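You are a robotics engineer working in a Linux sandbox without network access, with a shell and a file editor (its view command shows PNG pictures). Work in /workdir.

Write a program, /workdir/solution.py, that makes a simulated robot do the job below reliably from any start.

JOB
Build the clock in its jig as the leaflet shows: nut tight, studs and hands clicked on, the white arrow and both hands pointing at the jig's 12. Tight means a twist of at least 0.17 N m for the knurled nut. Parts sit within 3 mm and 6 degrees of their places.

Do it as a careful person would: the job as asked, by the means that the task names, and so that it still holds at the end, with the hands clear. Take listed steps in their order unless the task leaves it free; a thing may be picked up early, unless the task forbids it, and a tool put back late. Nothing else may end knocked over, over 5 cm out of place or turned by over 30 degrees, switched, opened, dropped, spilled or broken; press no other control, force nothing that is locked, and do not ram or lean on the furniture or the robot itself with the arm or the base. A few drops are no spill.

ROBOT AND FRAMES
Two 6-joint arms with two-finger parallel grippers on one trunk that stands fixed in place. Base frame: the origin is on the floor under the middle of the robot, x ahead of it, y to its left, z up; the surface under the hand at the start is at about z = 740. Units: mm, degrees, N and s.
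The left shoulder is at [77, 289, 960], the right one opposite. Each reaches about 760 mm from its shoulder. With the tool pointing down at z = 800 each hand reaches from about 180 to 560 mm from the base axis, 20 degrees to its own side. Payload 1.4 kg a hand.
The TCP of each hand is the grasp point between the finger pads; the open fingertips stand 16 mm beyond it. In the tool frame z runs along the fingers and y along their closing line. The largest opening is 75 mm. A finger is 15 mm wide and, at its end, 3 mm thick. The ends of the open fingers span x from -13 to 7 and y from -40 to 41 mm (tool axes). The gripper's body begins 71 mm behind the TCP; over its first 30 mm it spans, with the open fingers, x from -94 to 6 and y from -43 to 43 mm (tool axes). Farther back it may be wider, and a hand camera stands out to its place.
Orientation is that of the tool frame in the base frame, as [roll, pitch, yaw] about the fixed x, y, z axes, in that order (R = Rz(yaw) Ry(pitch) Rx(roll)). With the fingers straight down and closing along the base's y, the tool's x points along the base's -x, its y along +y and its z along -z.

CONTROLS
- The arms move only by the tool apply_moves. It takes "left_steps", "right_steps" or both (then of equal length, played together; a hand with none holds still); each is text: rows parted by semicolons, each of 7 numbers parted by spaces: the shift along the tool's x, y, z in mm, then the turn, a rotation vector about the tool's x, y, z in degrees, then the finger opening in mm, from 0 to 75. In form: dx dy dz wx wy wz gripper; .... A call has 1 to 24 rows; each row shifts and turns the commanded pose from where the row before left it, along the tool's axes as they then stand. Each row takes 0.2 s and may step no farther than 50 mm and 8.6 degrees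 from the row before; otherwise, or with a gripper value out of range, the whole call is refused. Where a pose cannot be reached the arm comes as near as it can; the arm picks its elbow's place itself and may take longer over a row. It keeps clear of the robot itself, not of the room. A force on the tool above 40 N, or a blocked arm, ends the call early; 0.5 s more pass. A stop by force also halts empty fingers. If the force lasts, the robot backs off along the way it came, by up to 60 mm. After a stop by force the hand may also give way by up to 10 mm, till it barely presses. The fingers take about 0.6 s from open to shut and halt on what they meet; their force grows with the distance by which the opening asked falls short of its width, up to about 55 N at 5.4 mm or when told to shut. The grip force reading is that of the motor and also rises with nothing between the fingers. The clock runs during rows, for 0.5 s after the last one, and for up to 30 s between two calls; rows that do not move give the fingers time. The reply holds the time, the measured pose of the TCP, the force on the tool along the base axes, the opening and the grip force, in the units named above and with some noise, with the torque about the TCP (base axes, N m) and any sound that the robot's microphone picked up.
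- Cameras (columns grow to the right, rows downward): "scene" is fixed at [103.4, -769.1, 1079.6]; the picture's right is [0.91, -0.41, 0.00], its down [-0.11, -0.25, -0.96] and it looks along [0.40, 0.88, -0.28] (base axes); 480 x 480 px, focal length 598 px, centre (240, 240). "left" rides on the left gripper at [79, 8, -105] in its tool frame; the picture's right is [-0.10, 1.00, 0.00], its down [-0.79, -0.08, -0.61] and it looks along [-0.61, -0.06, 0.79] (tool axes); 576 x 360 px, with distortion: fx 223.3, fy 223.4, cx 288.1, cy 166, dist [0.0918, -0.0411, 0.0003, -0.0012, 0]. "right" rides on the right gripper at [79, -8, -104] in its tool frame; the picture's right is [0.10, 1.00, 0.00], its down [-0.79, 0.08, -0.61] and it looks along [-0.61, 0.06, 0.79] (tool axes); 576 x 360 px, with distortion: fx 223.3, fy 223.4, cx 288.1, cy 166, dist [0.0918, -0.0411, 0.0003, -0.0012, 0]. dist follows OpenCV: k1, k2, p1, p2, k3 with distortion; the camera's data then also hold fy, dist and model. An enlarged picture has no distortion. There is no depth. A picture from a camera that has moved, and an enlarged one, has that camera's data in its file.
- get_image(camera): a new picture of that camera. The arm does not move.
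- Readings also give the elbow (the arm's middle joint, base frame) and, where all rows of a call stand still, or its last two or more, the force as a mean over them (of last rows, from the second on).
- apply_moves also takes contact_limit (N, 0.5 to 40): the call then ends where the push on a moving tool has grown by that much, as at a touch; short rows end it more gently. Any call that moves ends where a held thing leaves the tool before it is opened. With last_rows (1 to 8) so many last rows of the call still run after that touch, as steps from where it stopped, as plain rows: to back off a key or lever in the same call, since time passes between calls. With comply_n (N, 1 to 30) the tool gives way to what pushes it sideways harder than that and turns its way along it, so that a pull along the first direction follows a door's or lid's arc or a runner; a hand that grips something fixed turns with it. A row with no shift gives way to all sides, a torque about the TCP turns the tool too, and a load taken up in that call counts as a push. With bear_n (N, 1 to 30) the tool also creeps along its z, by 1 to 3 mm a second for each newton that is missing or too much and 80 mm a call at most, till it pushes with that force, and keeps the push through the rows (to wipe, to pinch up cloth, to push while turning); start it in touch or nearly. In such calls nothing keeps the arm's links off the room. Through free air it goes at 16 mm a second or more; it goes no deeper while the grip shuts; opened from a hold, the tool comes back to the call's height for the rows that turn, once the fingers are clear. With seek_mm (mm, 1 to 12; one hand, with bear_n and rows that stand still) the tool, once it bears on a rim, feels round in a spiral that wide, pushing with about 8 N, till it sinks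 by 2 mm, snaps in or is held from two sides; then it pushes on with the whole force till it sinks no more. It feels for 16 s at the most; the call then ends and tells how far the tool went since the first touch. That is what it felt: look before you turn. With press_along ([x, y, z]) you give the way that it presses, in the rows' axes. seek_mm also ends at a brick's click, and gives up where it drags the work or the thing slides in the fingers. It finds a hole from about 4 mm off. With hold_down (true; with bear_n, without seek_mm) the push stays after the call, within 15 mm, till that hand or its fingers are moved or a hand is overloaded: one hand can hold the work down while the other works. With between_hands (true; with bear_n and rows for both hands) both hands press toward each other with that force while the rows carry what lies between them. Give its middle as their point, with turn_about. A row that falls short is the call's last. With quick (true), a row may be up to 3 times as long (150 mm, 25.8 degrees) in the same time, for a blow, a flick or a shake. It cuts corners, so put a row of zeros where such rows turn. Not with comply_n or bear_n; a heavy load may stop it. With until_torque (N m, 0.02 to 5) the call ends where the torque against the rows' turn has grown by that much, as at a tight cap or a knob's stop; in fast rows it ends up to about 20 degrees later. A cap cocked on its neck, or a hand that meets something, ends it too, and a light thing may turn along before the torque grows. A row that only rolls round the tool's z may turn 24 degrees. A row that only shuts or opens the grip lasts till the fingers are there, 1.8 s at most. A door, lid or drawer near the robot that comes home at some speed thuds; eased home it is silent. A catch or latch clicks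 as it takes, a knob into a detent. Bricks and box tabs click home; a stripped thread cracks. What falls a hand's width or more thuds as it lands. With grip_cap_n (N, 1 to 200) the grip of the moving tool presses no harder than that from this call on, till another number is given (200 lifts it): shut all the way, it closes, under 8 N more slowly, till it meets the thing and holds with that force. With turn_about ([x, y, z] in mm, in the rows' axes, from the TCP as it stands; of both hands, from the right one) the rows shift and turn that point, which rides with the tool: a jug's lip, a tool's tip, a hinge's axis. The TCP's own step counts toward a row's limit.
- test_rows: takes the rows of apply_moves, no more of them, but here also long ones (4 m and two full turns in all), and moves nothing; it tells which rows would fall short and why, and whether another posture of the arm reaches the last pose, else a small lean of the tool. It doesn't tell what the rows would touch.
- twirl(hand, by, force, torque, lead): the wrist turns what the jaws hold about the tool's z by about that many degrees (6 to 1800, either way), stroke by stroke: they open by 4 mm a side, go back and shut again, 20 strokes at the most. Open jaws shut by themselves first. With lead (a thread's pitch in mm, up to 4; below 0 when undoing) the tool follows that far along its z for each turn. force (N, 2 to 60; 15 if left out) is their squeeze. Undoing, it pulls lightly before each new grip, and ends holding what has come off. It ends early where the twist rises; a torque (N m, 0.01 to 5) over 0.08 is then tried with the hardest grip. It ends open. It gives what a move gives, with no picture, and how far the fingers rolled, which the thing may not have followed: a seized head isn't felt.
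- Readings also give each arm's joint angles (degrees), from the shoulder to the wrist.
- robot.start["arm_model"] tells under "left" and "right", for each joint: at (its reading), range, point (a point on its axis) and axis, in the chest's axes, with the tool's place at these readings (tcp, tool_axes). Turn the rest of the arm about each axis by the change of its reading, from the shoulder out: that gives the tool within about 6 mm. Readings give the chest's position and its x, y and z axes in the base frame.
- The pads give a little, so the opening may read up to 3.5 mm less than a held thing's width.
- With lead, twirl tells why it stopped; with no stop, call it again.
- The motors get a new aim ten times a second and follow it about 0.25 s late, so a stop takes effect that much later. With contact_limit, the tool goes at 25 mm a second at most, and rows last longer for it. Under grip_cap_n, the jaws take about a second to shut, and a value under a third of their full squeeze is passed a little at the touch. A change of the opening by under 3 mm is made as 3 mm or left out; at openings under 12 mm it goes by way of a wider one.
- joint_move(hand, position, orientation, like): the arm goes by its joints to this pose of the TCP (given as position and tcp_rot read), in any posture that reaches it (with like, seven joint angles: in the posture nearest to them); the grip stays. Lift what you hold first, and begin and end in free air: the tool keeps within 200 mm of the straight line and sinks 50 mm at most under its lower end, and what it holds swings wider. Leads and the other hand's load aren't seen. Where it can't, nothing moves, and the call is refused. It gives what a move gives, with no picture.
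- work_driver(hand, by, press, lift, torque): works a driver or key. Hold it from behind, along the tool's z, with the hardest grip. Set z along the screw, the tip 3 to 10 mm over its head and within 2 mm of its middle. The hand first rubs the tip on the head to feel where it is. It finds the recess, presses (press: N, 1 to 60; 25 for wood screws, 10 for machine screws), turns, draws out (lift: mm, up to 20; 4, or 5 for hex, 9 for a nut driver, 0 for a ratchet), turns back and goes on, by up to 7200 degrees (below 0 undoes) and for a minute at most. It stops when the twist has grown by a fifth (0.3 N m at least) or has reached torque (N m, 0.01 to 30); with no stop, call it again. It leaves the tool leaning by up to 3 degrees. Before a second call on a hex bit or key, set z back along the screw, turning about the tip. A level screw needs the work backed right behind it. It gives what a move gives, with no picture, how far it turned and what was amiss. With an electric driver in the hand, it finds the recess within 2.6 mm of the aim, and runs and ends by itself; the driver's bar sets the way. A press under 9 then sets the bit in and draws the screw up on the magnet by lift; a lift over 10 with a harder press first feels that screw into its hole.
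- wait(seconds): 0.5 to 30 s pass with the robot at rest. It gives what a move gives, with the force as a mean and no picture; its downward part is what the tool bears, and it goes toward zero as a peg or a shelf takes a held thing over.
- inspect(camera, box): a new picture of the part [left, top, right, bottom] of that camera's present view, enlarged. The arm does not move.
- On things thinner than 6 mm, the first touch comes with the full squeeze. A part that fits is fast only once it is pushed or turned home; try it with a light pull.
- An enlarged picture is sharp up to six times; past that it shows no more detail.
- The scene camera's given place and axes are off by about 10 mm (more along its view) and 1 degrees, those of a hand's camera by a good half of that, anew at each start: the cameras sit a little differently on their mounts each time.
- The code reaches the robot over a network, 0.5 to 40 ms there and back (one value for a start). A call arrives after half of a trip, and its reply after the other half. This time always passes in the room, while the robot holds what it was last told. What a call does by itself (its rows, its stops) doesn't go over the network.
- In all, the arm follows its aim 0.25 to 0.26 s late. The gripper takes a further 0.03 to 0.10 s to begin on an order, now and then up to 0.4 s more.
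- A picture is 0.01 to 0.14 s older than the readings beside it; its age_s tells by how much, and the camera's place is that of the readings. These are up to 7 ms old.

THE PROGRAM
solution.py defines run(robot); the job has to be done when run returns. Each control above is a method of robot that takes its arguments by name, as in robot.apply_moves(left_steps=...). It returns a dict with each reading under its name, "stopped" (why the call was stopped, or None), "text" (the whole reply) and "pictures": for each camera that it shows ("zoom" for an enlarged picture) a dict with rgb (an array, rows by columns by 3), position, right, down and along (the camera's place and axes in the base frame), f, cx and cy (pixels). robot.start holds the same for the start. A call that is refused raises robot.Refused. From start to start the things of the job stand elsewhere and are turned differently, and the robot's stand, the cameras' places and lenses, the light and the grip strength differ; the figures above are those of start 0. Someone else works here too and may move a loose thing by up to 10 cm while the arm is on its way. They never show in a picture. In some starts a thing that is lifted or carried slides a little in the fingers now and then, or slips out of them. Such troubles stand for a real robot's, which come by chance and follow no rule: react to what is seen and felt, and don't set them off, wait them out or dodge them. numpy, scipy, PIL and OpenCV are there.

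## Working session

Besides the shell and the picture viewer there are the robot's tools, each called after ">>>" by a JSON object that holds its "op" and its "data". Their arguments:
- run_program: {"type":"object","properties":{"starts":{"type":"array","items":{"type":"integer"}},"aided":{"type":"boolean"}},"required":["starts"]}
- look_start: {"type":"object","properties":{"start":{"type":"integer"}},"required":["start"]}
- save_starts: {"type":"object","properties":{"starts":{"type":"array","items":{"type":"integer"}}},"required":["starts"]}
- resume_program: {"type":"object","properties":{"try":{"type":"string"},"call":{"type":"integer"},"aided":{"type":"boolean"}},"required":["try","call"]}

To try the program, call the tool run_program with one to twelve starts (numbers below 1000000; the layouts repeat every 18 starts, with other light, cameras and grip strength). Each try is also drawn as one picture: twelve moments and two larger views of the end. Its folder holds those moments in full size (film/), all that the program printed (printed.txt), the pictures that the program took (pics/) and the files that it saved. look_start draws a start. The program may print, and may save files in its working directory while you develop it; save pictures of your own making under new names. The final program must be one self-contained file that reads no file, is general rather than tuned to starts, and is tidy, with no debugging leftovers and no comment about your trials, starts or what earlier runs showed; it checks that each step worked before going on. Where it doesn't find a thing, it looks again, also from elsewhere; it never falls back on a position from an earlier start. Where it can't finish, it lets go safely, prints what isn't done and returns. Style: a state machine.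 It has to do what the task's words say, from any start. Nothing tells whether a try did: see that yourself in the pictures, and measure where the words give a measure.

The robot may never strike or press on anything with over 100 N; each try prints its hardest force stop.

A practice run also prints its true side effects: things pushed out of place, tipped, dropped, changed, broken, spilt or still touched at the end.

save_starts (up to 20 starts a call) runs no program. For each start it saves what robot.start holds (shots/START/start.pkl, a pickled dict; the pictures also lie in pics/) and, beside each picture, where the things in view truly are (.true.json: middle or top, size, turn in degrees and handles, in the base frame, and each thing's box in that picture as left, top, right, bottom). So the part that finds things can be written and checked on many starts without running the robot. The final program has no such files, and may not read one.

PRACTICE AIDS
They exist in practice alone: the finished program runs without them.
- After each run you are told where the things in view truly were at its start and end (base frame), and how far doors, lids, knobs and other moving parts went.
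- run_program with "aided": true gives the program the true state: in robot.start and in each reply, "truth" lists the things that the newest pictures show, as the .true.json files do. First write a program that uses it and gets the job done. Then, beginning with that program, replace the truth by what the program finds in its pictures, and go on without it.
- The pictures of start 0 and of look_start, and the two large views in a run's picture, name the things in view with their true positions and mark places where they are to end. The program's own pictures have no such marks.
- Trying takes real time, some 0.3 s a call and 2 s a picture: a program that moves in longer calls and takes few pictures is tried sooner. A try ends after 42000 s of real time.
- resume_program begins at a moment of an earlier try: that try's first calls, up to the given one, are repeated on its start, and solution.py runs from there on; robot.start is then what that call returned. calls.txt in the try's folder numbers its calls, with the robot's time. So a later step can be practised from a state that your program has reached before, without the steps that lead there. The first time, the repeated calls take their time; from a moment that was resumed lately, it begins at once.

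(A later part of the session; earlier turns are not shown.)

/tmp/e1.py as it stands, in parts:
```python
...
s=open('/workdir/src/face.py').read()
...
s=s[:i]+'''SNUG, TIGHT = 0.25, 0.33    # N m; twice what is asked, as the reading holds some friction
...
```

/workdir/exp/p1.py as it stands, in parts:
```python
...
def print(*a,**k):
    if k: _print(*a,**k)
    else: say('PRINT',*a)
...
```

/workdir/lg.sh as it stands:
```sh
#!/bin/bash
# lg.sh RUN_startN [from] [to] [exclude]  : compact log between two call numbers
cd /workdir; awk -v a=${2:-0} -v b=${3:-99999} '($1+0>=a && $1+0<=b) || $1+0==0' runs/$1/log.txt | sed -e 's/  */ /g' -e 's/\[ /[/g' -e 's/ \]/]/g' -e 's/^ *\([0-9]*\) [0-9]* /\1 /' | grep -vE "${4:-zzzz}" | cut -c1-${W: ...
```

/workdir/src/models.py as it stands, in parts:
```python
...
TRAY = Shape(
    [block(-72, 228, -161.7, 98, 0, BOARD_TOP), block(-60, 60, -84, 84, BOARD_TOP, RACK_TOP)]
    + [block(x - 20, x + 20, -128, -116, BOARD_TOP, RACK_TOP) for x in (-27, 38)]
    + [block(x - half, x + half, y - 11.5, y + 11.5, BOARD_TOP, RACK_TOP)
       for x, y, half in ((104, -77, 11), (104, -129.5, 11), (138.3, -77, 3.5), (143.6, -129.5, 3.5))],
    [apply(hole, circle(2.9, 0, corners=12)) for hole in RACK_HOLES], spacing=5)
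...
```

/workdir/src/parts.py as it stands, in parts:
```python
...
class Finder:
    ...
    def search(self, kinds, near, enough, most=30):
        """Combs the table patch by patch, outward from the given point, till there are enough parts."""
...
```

```bash
cd /workdir
cat > exp/v1.py <<'E'
import re,sys,glob,collections,numpy as np
R=[]
for f in sorted(glob.glob('/workdir/runs/%s_start*/log.txt'%sys.argv[1])):
    g=None
    for l in open(f):
        l=re.sub(r'\s+',' ',l).replace('[ ','[').replace(' ]',']').strip()
        m=re.match(r'(\d+) \d+ LEG (.*) l(\d+) ([lr])@\[(.*?)\] h(-?\d+) t(-?\d+)',l)
        if m: g=dict(run=f.split('/')[-2],call=int(m[1]),kind=m[2],lean=int(m[3]),h=int(m[6]),t=int(m[7]),close=None,later=None,held=None,msg=''); R.append(g); continue
        if not g: continue
        m=re.search(r'gap ([\d.]+)',l)
        if 'opening 0 ' in l and g['close'] is None: g['close']=float(m[1])
        elif m and g['close'] is not None and g['later'] is None and 'opening' not in l: g['later']=float(m[1])
        m=re.search(r'held vs plan \[(.*?)\] \[(.*?)\]',l)
        if m and g['held'] is None: g['held']=[float(x) for x in (m[1]+' '+m[2]).split()]
        if 'PRINT' in l and not g['msg']: g['msg']=l.split('PRINT')[1][15:60]+('LEFT' if 'left the tool' in l else '')
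if len(sys.argv)>2:
    for g in R:
        if eval(sys.argv[2],dict(g,g=g,abs=abs)): print(*g.values())
else:
    K=collections.defaultdict(list)
    for g in R:
        if g['close'] is not None: K[g['kind'],g['lean']//30*30].append(g['close'])
    for k in sorted(K): print(k,len(K[k]),np.percentile(K[k],[0,5,25,50,75,95,100]).round(1))
E
python3 exp/v1.py '05[57]'; python3 exp/v1.py '05[57]' "kind in('gasket','washer') and close" | cut -c1-150
```

```text
('gasket', 0) 24 [23.5 23.5 23.8 24.2 24.6 26.1 27.3]
('hour hand', 0) 9 [13.3 13.3 13.3 13.8 14.  14.  14. ]
('hour stud', 0) 132 [ 9.3 10.1 10.4 10.4 10.5 10.7 11. ]
('hour stud', 30) 1 [10.8 10.8 10.8 10.8 10.8 10.8 10.8]
('hour stud', 60) 1 [10.4 10.4 10.4 10.4 10.4 10.4 10.4]
('hour stud', 90) 164 [ 8.7 10.1 10.4 10.5 10.7 14.1 15. ]
('hour stud', 180) 3 [10.6 10.6 10.8 11.  11.  11.  11. ]
('minute hand', 0) 7 [13.2 13.2 13.3 13.6 13.8 13.9 14. ]
('movement', 0) 30 [5.4 6.2 6.3 6.4 6.5 6.5 6.7]
('nut', 0) 24 [19.9 19.9 20.  20.2 20.7 21.  21. ]
('quarter stud', 0) 69 [14.  14.1 14.3 14.4 14.5 14.6 14.9]
('quarter stud', 90) 22 [14.3 14.3 14.4 14.4 14.6 14.8 14.8]
('quarter stud', 180) 4 [14.6 14.6 14.6 14.6 14.7 14.8 14.8]
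('washer', 0) 28 [ 0.  22.  22.1 22.2 22.8 23.1 23.2]
055_start0 359 gasket 0 9 10 23.5 23.5 [-1.6, 0.1, 0.5, 0.1, 0.5, -0.0] 
055_start0 381 gasket 0 -41 10 23.8 23.2 [0.6, 0.3, 2.1, 0.0, 0.9, -0.1] 
055_start0 493 washer 0 10 10 22.8 22.8 [-0.1, 0.1, 0.2, 0.1, 1.7, -0.0] 
055_start0 516 washer 0 -40 10 22.1 22.1 [-1.3, -0.0, -0.1, -0.1, 2.6, -0.0] 
055_start0 555 washer 0 -20 10 22.1 22.1 [0.6, -0.0, 2.2, -0.1, 1.9, -0.0] 
055_start1 355 gasket 0 -40 20 26.1 23.8 [-1.0, -0.3, -0.1, 0.1, 0.1, -0.0] 
055_start1 445 washer 0 -10 5 23.1 22.4 [-0.7, -0.1, 1.3, 0.0, 0.8, 0.0] 
055_start2 270 gasket 0 9 10 24.4 24.4 [-0.9, 0.0, 2.8, 0.0, 0.7, 0.0] 
055_start2 293 gasket 0 -31 25 24.1 24.1 [0.9, -0.3, 3.1, -0.0, -0.5, -0.0] 
055_start2 397 washer 0 10 10 22.7 22.7 [0.4, 0.1, 0.3, -0.1, 1.9, 0.1] 
055_start2 435 washer 0 -80 25 22.4 22.4 [1.4, 0.0, 3.3, 0.0, 0.2, -0.1] 
055_start3 315 gasket 0 -1 35 24.6 24.4 [-0.5, -0.1, 0.5, 0.0, 0.5, 0.0] 
055_start3 453 washer 0 20 35 22.1 22.1 [1.1, 0.2, 1.5, 0.2, -2.0, -0.1] the right arm was stopped: stopped in row 10 LEFT
055_start3 478 washer 0 -20 10 22.1 21.8 [1.7, -0.2, 0.9, -0.3, 1.7, 0.1] 
055_start4 280 gasket 0 -50 30 24.2 22.9 [3.0, -0.4, -2.5, -0.1, 1.1, 0.0] 
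055_start4 416 washer 0 22 5 22.6 22.4 [0.3, 0.1, 0.6, -0.1, 2.1, -0.1] 
055_start4 442 washer 0 -40 10 22.1 22.1 [-0.6, -0.2, 2.1, -0.1, 1.4, 0.1] 
055_start5 360 gasket 0 10 10 24.4 24.4 [0.0, 0.1, 1.3, 0.1, 0.8, -0.1] 
055_start5 384 gasket 0 -28 25 24.6 24.6 [1.8, -0.3, 1.6, -0.1, -0.1, 0.1] 
055_start5 479 washer 0 19 10 22.4 22.4 [1.1, 0.1, 0.8, -0.0, 2.0, 0.0] 
055_start5 501 washer 0 -30 25 22.1 22.1 [2.0, -0.2, 1.2, 0.1, 0.1, 0.0] 
055_start6 384 gasket 0 -50 35 24.0 23.4 [3.4, 0.1, -1.9, -0.1, 1.3, 0.0] 
055_start6 523 washer 0 -80 25 22.1 22.1 [1.6, -0.2, 1.3, -0.1, 1.2, 0.0] 
055_start7 386 gasket 0 9 10 23.7 23.7 [-1.3, 0.1, 0.7, 0.0, 0.7, -0.0] 
055_start7 409 gasket 0 -32 15 23.7 23.3 [1.2, -0.4, 1.4, -0.0, 0.9, 0.0] 
055_start7 520 washer 0 -50 35 22.2 22.2 [2.2, -0.3, 3.1, 0.2, 0.1, -0.1] 
055_start8 311 gasket 0 -40 20 24.9 24.9 [1.0, -0.2, 3.0, -0.1, 0.5, 0.0]  arm was stopped: stopped in row 5 (left handLEFT
055_start8 655 washer 0 -30 10 22.9 22.3 [-1.8, -0.1, 0.1, -0.0, 1.2, -0.0] 
057_start10 331 gasket 0 20 15 23.5 23.5 [-1.5, 0.1, -1.0, -0.0, 0.8, -0.1] 
057_start10 354 gasket 0 -29 15 23.5 23.2 [0.9, -0.1, 3.5, -0.1, 0.1, 0.0] 
057_start10 506 washer 0 -90 30 22.6 22.6 [1.0, -0.3, 2.7, -0.0, -0.3, 0.1] 
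057_start11 325 gasket 0 39 25 24.8 24.1 [-2.9, -0.1, 0.9, -0.1, 0.5, -0.1] 
057_start11 437 washer 0 10 -5 22.8 22.8 [-1.0, 0.3, 0.5, 0.0, 1.0, -0.0] 
057_start11 460 washer 0 -90 10 22.0 22.0 [5.5, -0.3, 1.3, -0.0, 2.1, 0.0] 
057_start12 338 gasket 0 -50 35 24.2 23.7 [0.1, 0.1, 1.5, 0.0, 0.7, -0.1] 
057_start12 445 washer 0 -48 30 22.1 None None the left arm was stopped: stopped in row 18 (LEFT
057_start12 474 washer 0 -20 10 22.9 22.9 [1.5, -0.3, 2.6, -0.1, 1.4, -0.0] 
057_start12 508 washer 0 30 10 22.1 22.1 [-0.6, -0.2, 1.9, 0.0, 1.1, -0.0] 
057_start13 319 gasket 0 -49 35 23.8 23.4 [1.1, -0.1, 1.8, -0.1, 0.1, 0.0] se gasket is to be seen.
057_start14 396 gasket 0 -42 25 27.3 24.6 [-3.4, -0.1, 1.2, 0.1, -0.3, 0.0] 
057_start14 502 washer 0 2 25 22.8 22.8 [1.8, -0.3, 2.3, -0.1, -0.1, 0.0] 
057_start15 361 gasket 0 -41 10 25.9 24.1 [-1.7, -0.3, 0.2, -0.1, 0.9, -0.1] 
057_start15 485 washer 20 -92 10 22.0 None None the left arm was stopped: stopped in row 4 (lLEFT
057_start15 517 washer 20 -105 0 23.1 23.1 [-3.3, -0.1, 3.2, -0.2, 0.2, -0.1] 
057_start16 422 gasket 0 -1 25 24.2 24.2 [-1.6, 0.2, 0.6, -0.0, 1.0, -0.0] 
057_start16 547 washer 0 0 25 23.2 23.2 [-0.6, 0.2, 0.8, -0.1, 0.8, 0.0] 
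057_start16 582 washer 0 -39 10 22.0 22.0 [1.8, 0.0, 1.6, -0.0, 1.7, 0.0] nut is to be seen.
057_start17 343 gasket 0 10 10 23.6 23.6 [-1.3, 0.3, -0.3, 0.0, 1.0, -0.0] 
057_start17 368 gasket 0 -40 10 23.8 23.8 [1.4, 0.5, 0.9, -0.0, -0.0, -0.0] 
057_start17 454 washer 0 -50 35 22.1 22.1 [5.5, -0.3, -1.1, 0.2, 1.4, -0.2] 
057_start9 604 gasket 0 -41 35 23.9 23.7 [2.5, -0.3, 3.6, -0.0, 0.5, 0.0] se gasket is to be seen.
```

```bash
cd /workdir && cat > exp/v2.py <<'E'
import re,sys,glob,collections,numpy as np
R=[]
for f in sorted(glob.glob('/workdir/runs/%s_start*/log.txt'%sys.argv[1])):
    g=None; prev=''; pp=''
    for l in open(f):
        l=re.sub(r'\s+',' ',l).replace('[ ','[').replace(' ]',']').strip()
        m=re.match(r'(\d+) \d+ LEG (.*) l(\d+) ([lr])@\[(.*?)\] h(-?\d+) t(-?\d+)',l)
        if m: g=dict(run=f.split('/')[-2],call=int(m[1]),kind=m[2],s=[]); R.append(g); continue
        m=re.search(r'see look \w+ ([\d.]+)/([\d.]+)',prev)
        if g and m and 'held vs' in l and 'reach' in pp: g['s'].append((float(m[1]),float(m[2]),int(l.split()[0])))
        pp=prev; prev=l
K=collections.defaultdict(list)
for g in R:
    if g['s']:
        K[g['kind']].append(g['s'][0][0])
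        if min(s[0] for s in g['s'])<max(.42,.7*g['s'][0][0]): print(g['run'],g['kind'],g['s'][:6])
for k in K: print(k,len(K[k]),np.percentile(K[k],[0,5,25,50,100]).round(2))
E
python3 exp/v2.py '05[57]' | cut -c1-200; ./lg.sh 057_start10 474 492 | cut -c1-150
```

```text
055_start1 hour stud [(0.76, 0.46, 1101), (0.51, 0.46, 1112), (0.59, 0.44, 1124), (0.59, 0.44, 1136), (0.63, 0.44, 1147), (0.52, 0.46, 1158)]
055_start3 hour stud [(0.81, 0.35, 1338), (0.83, 0.34, 1350), (0.72, 0.36, 1362), (0.66, 0.4, 1374), (0.65, 0.36, 1385), (0.59, 0.36, 1397)]
055_start4 hour stud [(0.77, 0.38, 963), (0.76, 0.38, 974), (0.8, 0.38, 986), (0.78, 0.38, 997), (0.81, 0.38, 1008), (0.68, 0.37, 1020)]
055_start4 hour stud [(0.71, 0.39, 1941), (0.74, 0.39, 1953), (0.76, 0.38, 1964), (0.75, 0.38, 1976), (0.77, 0.38, 1988), (0.74, 0.38, 1999)]
055_start5 hour stud [(0.86, 0.36, 1447), (0.81, 0.36, 1459), (0.6, 0.36, 1471), (0.61, 0.33, 1482), (0.49, 0.38, 1494), (0.64, 0.33, 1505)]
055_start5 hour stud [(0.84, 0.36, 1703), (0.86, 0.36, 1715), (0.73, 0.34, 1727), (0.54, 0.34, 1739), (0.51, 0.35, 1751), (0.52, 0.35, 1763)]
055_start6 hour stud [(0.61, 0.37, 1101), (0.62, 0.37, 1113), (0.57, 0.37, 1125), (0.68, 0.34, 1137), (0.69, 0.35, 1149), (0.52, 0.37, 1161)]
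055_start7 quarter stud [(0.82, 0.49, 1315), (0.54, 0.54, 1327), (0.56, 0.53, 1339), (0.59, 0.54, 1351), (0.65, 0.54, 1362), (0.56, 0.55, 1374)]
055_start8 hour stud [(0.4, 0.37, 1353), (0.39, 0.36, 1365), (0.38, 0.39, 1376), (0.44, 0.37, 1388), (0.39, 0.37, 1399), (0.4, 0.38, 1408)]
055_start8 hour stud [(0.34, 0.49, 1480), (0.39, 0.38, 1492), (0.41, 0.38, 1503), (0.36, 0.42, 1514), (0.39, 0.4, 1525), (0.41, 0.41, 1534)]
057_start10 hour stud [(0.39, 0.58, 1183), (0.46, 0.58, 1192), (0.37, 0.59, 1204), (0.43, 0.56, 1216), (0.36, 0.48, 1227), (0.45, 0.57, 1238)]
057_start10 hour stud [(0.47, 0.56, 1413), (0.48, 0.56, 1422), (0.46, 0.54, 1434), (0.48, 0.58, 1445), (0.4, 0.58, 1456), (0.43, 0.55, 1468)]
057_start10 hour stud [(0.32, 0.58, 1555), (0.3, 0.57, 1564), (0.33, 0.57, 1575), (0.44, 0.55, 1586), (0.36, 0.55, 1598), (0.37, 0.56, 1610)]
057_start10 hour stud [(0.31, 0.56, 1698), (0.39, 0.56, 1707), (0.37, 0.56, 1719), (0.41, 0.56, 1731), (0.34, 0.56, 1743), (0.36, 0.56, 1755)]
057_start10 hour stud [(0.36, 0.44, 1841), (0.39, 0.44, 1849), (0.31, 0.47, 1861), (0.36, 0.45, 1873), (0.39, 0.48, 1884), (0.36, 0.5, 1896)]
057_start10 hour stud [(0.51, 0.47, 2303), (0.39, 0.47, 2315), (0.38, 0.47, 2326), (0.63, 0.44, 2338), (0.61, 0.44, 2347), (0.36, 0.45, 2359)]
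057_start11 hour stud [(0.38, 0.48, 949), (0.36, 0.41, 957), (0.4, 0.43, 969), (0.39, 0.42, 981), (0.32, 0.47, 992), (0.39, 0.43, 1004)]
057_start11 hour stud [(0.44, 0.43, 1289), (0.41, 0.42, 1297), (0.35, 0.45, 1308), (0.47, 0.43, 1320), (0.49, 0.4, 1331), (0.45, 0.39, 1343)]
057_start11 hour stud [(0.29, 0.44, 1429), (0.28, 0.45, 1438), (0.28, 0.4, 1450)]
057_start11 hour stud [(0.39, 0.44, 2032), (0.38, 0.43, 2041), (0.39, 0.43, 2053), (0.36, 0.42, 2064), (0.33, 0.46, 2076), (0.44, 0.42, 2087)]
057_start11 hour stud [(0.33, 0.44, 2524)]
057_start12 quarter stud [(0.83, 0.58, 781), (0.88, 0.57, 793), (0.83, 0.57, 804), (0.89, 0.57, 815), (0.88, 0.56, 824), (0.8, 0.55, 836)]
057_start12 hour stud [(0.41, 0.38, 1688), (0.5, 0.38, 1697), (0.43, 0.38, 1709), (0.5, 0.37, 1720)]
057_start12 hour stud [(0.41, 0.83, 1815), (0.39, 0.83, 1827)]
057_start12 hour stud [(0.39, 0.41, 2002)]
057_start12 hour stud [(0.75, 0.38, 2137), (0.45, 0.38, 2146)]
057_start13 movement [(0.41, 0.67, 297), (0.44, 0.7, 305)]
057_start14 movement [(0.41, 0.71, 347), (0.4, 0.71, 356), (0.43, 0.71, 364), (0.39, 0.72, 373), (0.44, 0.71, 382)]
057_start15 hour stud [(0.41, 0.5, 1112), (0.39, 0.51, 1120), (0.43, 0.49, 1131), (0.36, 0.5, 1143), (0.41, 0.51, 1155), (0.37, 0.51, 1167)]
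057_start15 hour stud [(0.42, 0.52, 1245), (0.43, 0.51, 1253), (0.37, 0.52, 1265), (0.42, 0.5, 1276), (0.4, 0.51, 1287), (0.39, 0.53, 1299)]
057_start15 hour stud [(0.3, 0.53, 1447), (0.31, 0.55, 1455), (0.35, 0.53, 1466), (0.29, 0.54, 1478), (0.35, 0.48, 1489), (0.28, 0.53, 1500)]
057_start15 hour stud [(0.47, 0.4, 1724), (0.39, 0.41, 1732)]
057_start15 hour stud [(0.35, 0.55, 1855), (0.38, 0.53, 1863), (0.34, 0.55, 1875), (0.37, 0.54, 1887), (0.41, 0.53, 1898), (0.38, 0.54, 1909)]
057_start15 hour stud [(0.41, 0.49, 1992), (0.43, 0.51, 2000), (0.36, 0.51, 2012), (0.36, 0.52, 2023), (0.33, 0.53, 2034), (0.41, 0.53, 2045)]
057_start15 hour stud [(0.35, 0.54, 2128), (0.38, 0.54, 2136), (0.27, 0.59, 2147), (0.33, 0.56, 2159), (0.31, 0.56, 2170), (0.39, 0.55, 2181)]
057_start15 hour stud [(0.36, 0.54, 2264), (0.32, 0.55, 2273), (0.36, 0.54, 2284), (0.37, 0.51, 2295), (0.34, 0.5, 2306), (0.28, 0.57, 2317)]
057_start15 hour stud [(0.4, 0.51, 2400), (0.36, 0.55, 2409), (0.31, 0.58, 2420), (0.33, 0.53, 2432), (0.36, 0.52, 2443), (0.4, 0.54, 2454)]
057_start15 hour stud [(0.38, 0.55, 2537), (0.34, 0.52, 2546), (0.39, 0.53, 2558), (0.32, 0.6, 2569), (0.36, 0.54, 2581), (0.33, 0.58, 2592)]
057_start15 hour stud [(0.34, 0.54, 2677), (0.41, 0.52, 2686), (0.41, 0.54, 2697), (0.43, 0.53, 2708), (0.42, 0.55, 2717), (0.34, 0.57, 2729)]
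057_start15 hour stud [(0.37, 0.52, 2811), (0.39, 0.49, 2819), (0.34, 0.48, 2831)]
057_start15 hour stud [(0.33, 0.57, 2917), (0.28, 0.54, 2925), (0.33, 0.49, 2936)]
057_start15 hour stud [(0.34, 0.5, 3014), (0.45, 0.48, 3022), (0.3, 0.55, 3034), (0.36, 0.5, 3045), (0.33, 0.52, 3056)]
057_start16 hour stud [(0.34, 0.53, 1450), (0.35, 0.55, 1458), (0.32, 0.59, 1469), (0.4, 0.42, 1480), (0.39, 0.43, 1492), (0.38, 0.41, 1504)]
057_start17 gasket [(0.35, 0.73, 382)]
057_start17 hour stud [(0.38, 0.48, 936)]
057_start17 hour stud [(0.33, 0.64, 1041), (0.33, 0.62, 1049), (0.45, 0.59, 1061), (0.32, 0.62, 1072), (0.35, 0.62, 1083), (0.31, 0.63, 1094)]
057_start17 hour stud [(0.29, 0.64, 1178), (0.36, 0.59, 1187), (0.29, 0.64, 1199), (0.29, 0.62, 1211), (0.32, 0.62, 1223), (0.34, 0.62, 1235)]
057_start17 hour stud [(0.3, 0.64, 1321), (0.32, 0.64, 1330), (0.3, 0.64, 1342), (0.27, 0.64, 1354), (0.33, 0.62, 1366), (0.29, 0.64, 1377)]
057_start17 hour stud [(0.34, 0.62, 1491), (0.31, 0.62, 1500), (0.33, 0.63, 1512), (0.32, 0.65, 1524), (0.29, 0.63, 1535), (0.35, 0.64, 1546)]
057_start17 hour stud [(0.27, 0.64, 1633), (0.3, 0.62, 1642), (0.36, 0.59, 1654), (0.3, 0.62, 1666), (0.25, 0.64, 1678), (0.29, 0.62, 1689)]
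057_start17 hour stud [(0.29, 0.62, 1777), (0.27, 0.62, 1786), (0.3, 0.62, 1798), (0.3, 0.63, 1810), (0.32, 0.62, 1822), (0.32, 0.62, 1834)]
057_start17 hour stud [(0.39, 0.44, 2044)]
057_start17 hour stud [(0.37, 0.48, 2236)]
057_start9 gasket [(0.61, 0.73, 619), (0.34, 0.81, 628)]
movement 19 [0.41 0.41 0.56 0.62 0.74]
gasket 18 [0.35 0.49 0.54 0.6  0.7 ]
washer 20 [0.74 0.77 0.81 0.86 0.92]
nut 16 [0.68 0.76 0.82 0.84 0.93]
quarter stud 85 [0.43 0.59 0.77 0.83 0.91]
hour stud 247 [0.27 0.34 0.53 0.63 0.87]
hour hand 6 [0.66 0.68 0.74 0.78 0.82]
minute hand 4 [0.8  0.8  0.82 0.84 0.86]
0 == checkpoint STATE SURVEY real 0 cpu 1
475 recognise washer True 0.75/0.71/1.00 [382. -210.5 756.3] y138 l0.1
475 plan washer [382. -210.5 756.3] y-222 l0 l@[382. -211. 756.] h-42 t35 > l@[565. 192. 788.] h-12 t35 face
475 LEG washer l0 l@[382. -211. 756.] h-42 t35 > l@[565. 192. 788.] h-12 t35 face
476 opening 38 l [366. -142.5 870.4] F [0.04 0.15 -0.27] gap 38.9
479 reach l [-0.6 0. 1.] F [-1.1 1.8 1.] gap 38.9
480 see look WASHER 0.85/0.92 [382.6 -208.4 755.7] yaw 138.3 lean 0.2
481 reach l [0.2 -1. 0.6] F [0.3 -0.7 -0.1] gap 38.9
482 see look WASHER 0.87/0.91 [382.3 -210. 756.] yaw 138.3 lean 0.3
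483 >> apply_moves stopped in row 3 (left hand): the held thing left the tool; the commanded pose is now the measured one
484 PRINT Trying again: the left arm was stopped: stopped in row 3 (left hand): the held thing left the tool; the commanded pose is now the measured o
486 opening 38 l [390.6 -208.1 775.9] F [-0.03 0.1 0.18] gap 38.0
487 plan washer [382.3 -210. 756.] y-222 l0 r@[382. -210. 756.] h18 t15 > r@[455. 45. 740.] h40 t15 > l@[455. 45. 740.] h-30 t15 > l@[565. 192. 788.] 
```

```bash
cd /workdir && ./lg.sh 057_start10 2193 2218 | cut -c1-150; python3 exp/v1.py '05[57]' "'stud' in kind and held and (abs(held[0])>3 or held[2]>3 or close<9.9)" | cut -c1-150
```

```text
0 == checkpoint STATE SURVEY real 0 cpu 1
2195 recognise hour stud True 0.68/0.53/1.00 [361.9 -153. 756.6] y1 l0.0
2195 plan hour stud [361.9 -153. 756.6] y1 l0 l@[362. -153. 757.] h-49 t30 > l@[616. 126. 788.] h-12 t30 face
2195 LEG hour stud l0 l@[362. -153. 757.] h-49 t30 > l@[616. 126. 788.] h-12 t30 face
2196 opening 26 l [334.7 -148.1 860.9] F [-0.88 0.94 -0.36] gap 27.0
2199 reach l [1.1 1.2 -2.1] F [-1.9 3.6 -0.4] gap 27.0
2200 see look HOUR_STUD 0.69/0.88 [362.9 -151.2 756.5] yaw 0.6 lean 0.0
2203 reach l [1.4 -2. 2.7] F [-0.3 0.5 0.1] gap 27.0
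2204 see look HOUR_STUD 0.70/0.86 [361.9 -152.7 756.6] yaw 0.6 lean 0.0
2205 opening 0 l [361.1 -151.5 779.8] F [-0.25 0.9 0.16] gap 9.3
2209 reach l [-0.3 -0.5 0.6] F [-0.6 -0.7 -0.1] gap 9.3
2210 see look HOUR_STUD 0.48/0.62 [611.3 126.8 803.4] yaw 38.2 lean 2.6
2210 held vs plan [4.5 -0.3 -0.5] [-0.1 -2.7 0.1]
2211 see refit ? 0.85/0.40 [562.7 194.5 782.5] yaw 98.4 lean 0.3
2213 reach l [1.4 1.7 0.9] F [3.6 -0.8 0.1] gap 9.3
2214 LOWER 4.4 l [-0.1 0.3 2.8] F [-6.8 2.5 0.7] gap 9.0
2215 see look HOUR_STUD 0.62/0.52 [615.9 128.8 791.2] yaw 38.2 lean 1.8
2215 held vs plan [3.8 -0.5 0.5] [-0. -4.6 0.1]
2216 see refit ? 0.84/0.38 [562.7 192.9 781.6] yaw 98.2 lean 0.1
2216 SEEN [-0.5 2.3 3.5] 
2217 >> apply_moves stopped in row 4 (left hand): the held thing left the tool; the commanded pose is now the measured one
2218 >> joint_move heard: thud
2218 PRINT Trying again: the left arm was stopped: stopped in row 4 (left hand): the held thing left the tool; the commanded pose is now the measured 
055_start0 1094 hour stud 90 158 -10 10.6 10.6 [-2.0, 0.0, 4.4, -0.0, -0.3, 0.0] 
055_start1 724 quarter stud 0 -78 10 14.5 14.2 [2.2, -0.2, 3.1, 0.1, 0.4, -0.0] 
055_start1 1066 hour stud 90 2 -5 10.9 10.6 [2.9, -0.4, 4.2, 0.0, 1.6, 0.0] 
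055_start1 1087 hour stud 95 -60 50 10.6 10.6 [3.3, -0.1, -1.1, -0.0, 1.6, -0.0] the hour stud does not find its place on the 
055_start1 1308 hour stud 90 -60 50 10.6 10.6 [3.4, -0.2, -2.1, -0.0, -0.8, 0.0] 
055_start2 905 quarter stud 90 -177 -30 14.6 14.6 [-2.3, 0.1, 3.1, -0.3, -0.9, 0.3] 
055_start2 1394 hour stud 90 0 45 8.7 8.7 [5.1, 0.8, 1.9, 0.1, 0.1, -0.1] 
055_start4 1587 hour stud 90 2 -10 13.8 13.5 [-0.1, 0.9, 3.7, 2.1, 2.6, 0.2] 
055_start5 792 quarter stud 0 -40 25 14.3 14.3 [3.7, 0.1, 3.0, 0.1, -2.1, -0.0] 
055_start6 1257 hour stud 0 -51 25 10.6 10.6 [-3.8, -0.2, -2.0, -0.0, 2.7, 0.0] 
055_start7 2404 hour stud 90 -1 10 8.9 8.9 [1.2, -0.1, 5.5, 0.0, 0.0, 0.1] 
055_start8 1314 hour stud 90 -22 -25 10.7 10.7 [-1.0, -0.2, 4.8, 0.1, -3.2, 0.1] 
057_start10 933 quarter stud 0 -52 20 14.2 14.2 [-0.1, -0.5, 3.2, 0.1, 1.1, 0.1] 
057_start10 2195 hour stud 0 -49 30 9.3 9.3 [4.5, -0.3, -0.5, -0.1, -2.7, 0.1] the left arm was stopped: stopped in row 4 (lLEFT
057_start11 2156 hour stud 90 -56 50 10.8 10.5 [3.2, 0.1, -1.7, -0.0, -2.6, -0.0] the hour stud does not find its place on the 
057_start11 2548 hour stud 90 -10 -20 10.5 10.5 [0.0, -0.3, 3.4, 0.0, -2.5, -0.1] 
057_start12 904 quarter stud 0 -41 10 14.3 14.3 [3.3, -0.1, 0.3, 0.0, -0.1, -0.0] 
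057_start12 1597 hour stud 0 -47 25 10.4 10.4 [-3.2, -0.0, -1.7, 0.0, 1.6, -0.1] 
057_start12 1802 hour stud 0 -60 10 10.4 10.4 [6.5, 0.4, 4.4, -0.1, -3.1, -0.0] 
057_start14 1332 hour stud 90 -107 15 10.5 10.5 [-0.9, -0.3, 3.3, 0.1, 1.1, 0.1] 
057_start14 1562 hour stud 0 -40 15 10.2 10.2 [-3.1, -0.1, 1.4, 0.1, -1.2, -0.1] 
057_start15 3000 hour stud 90 -81 50 10.1 10.1 [-4.5, 1.4, -1.8, -0.1, -0.2, 0.0] 
057_start16 1396 hour stud 90 146 10 10.8 10.6 [-0.6, 0.5, 3.1, -0.1, 0.0, -0.1] 
057_start16 1768 hour stud 90 40 45 10.6 10.6 [3.4, 0.0, -1.7, 0.0, 0.4, 0.0] 
057_start17 1001 hour stud 90 10 10 10.6 10.6 [-0.3, 0.4, 3.5, -0.0, 3.4, 0.0] 
057_start17 1446 hour stud 90 -53 10 11.0 11.0 [1.8, -0.5, 4.0, 0.0, 1.3, 0.2] 
```

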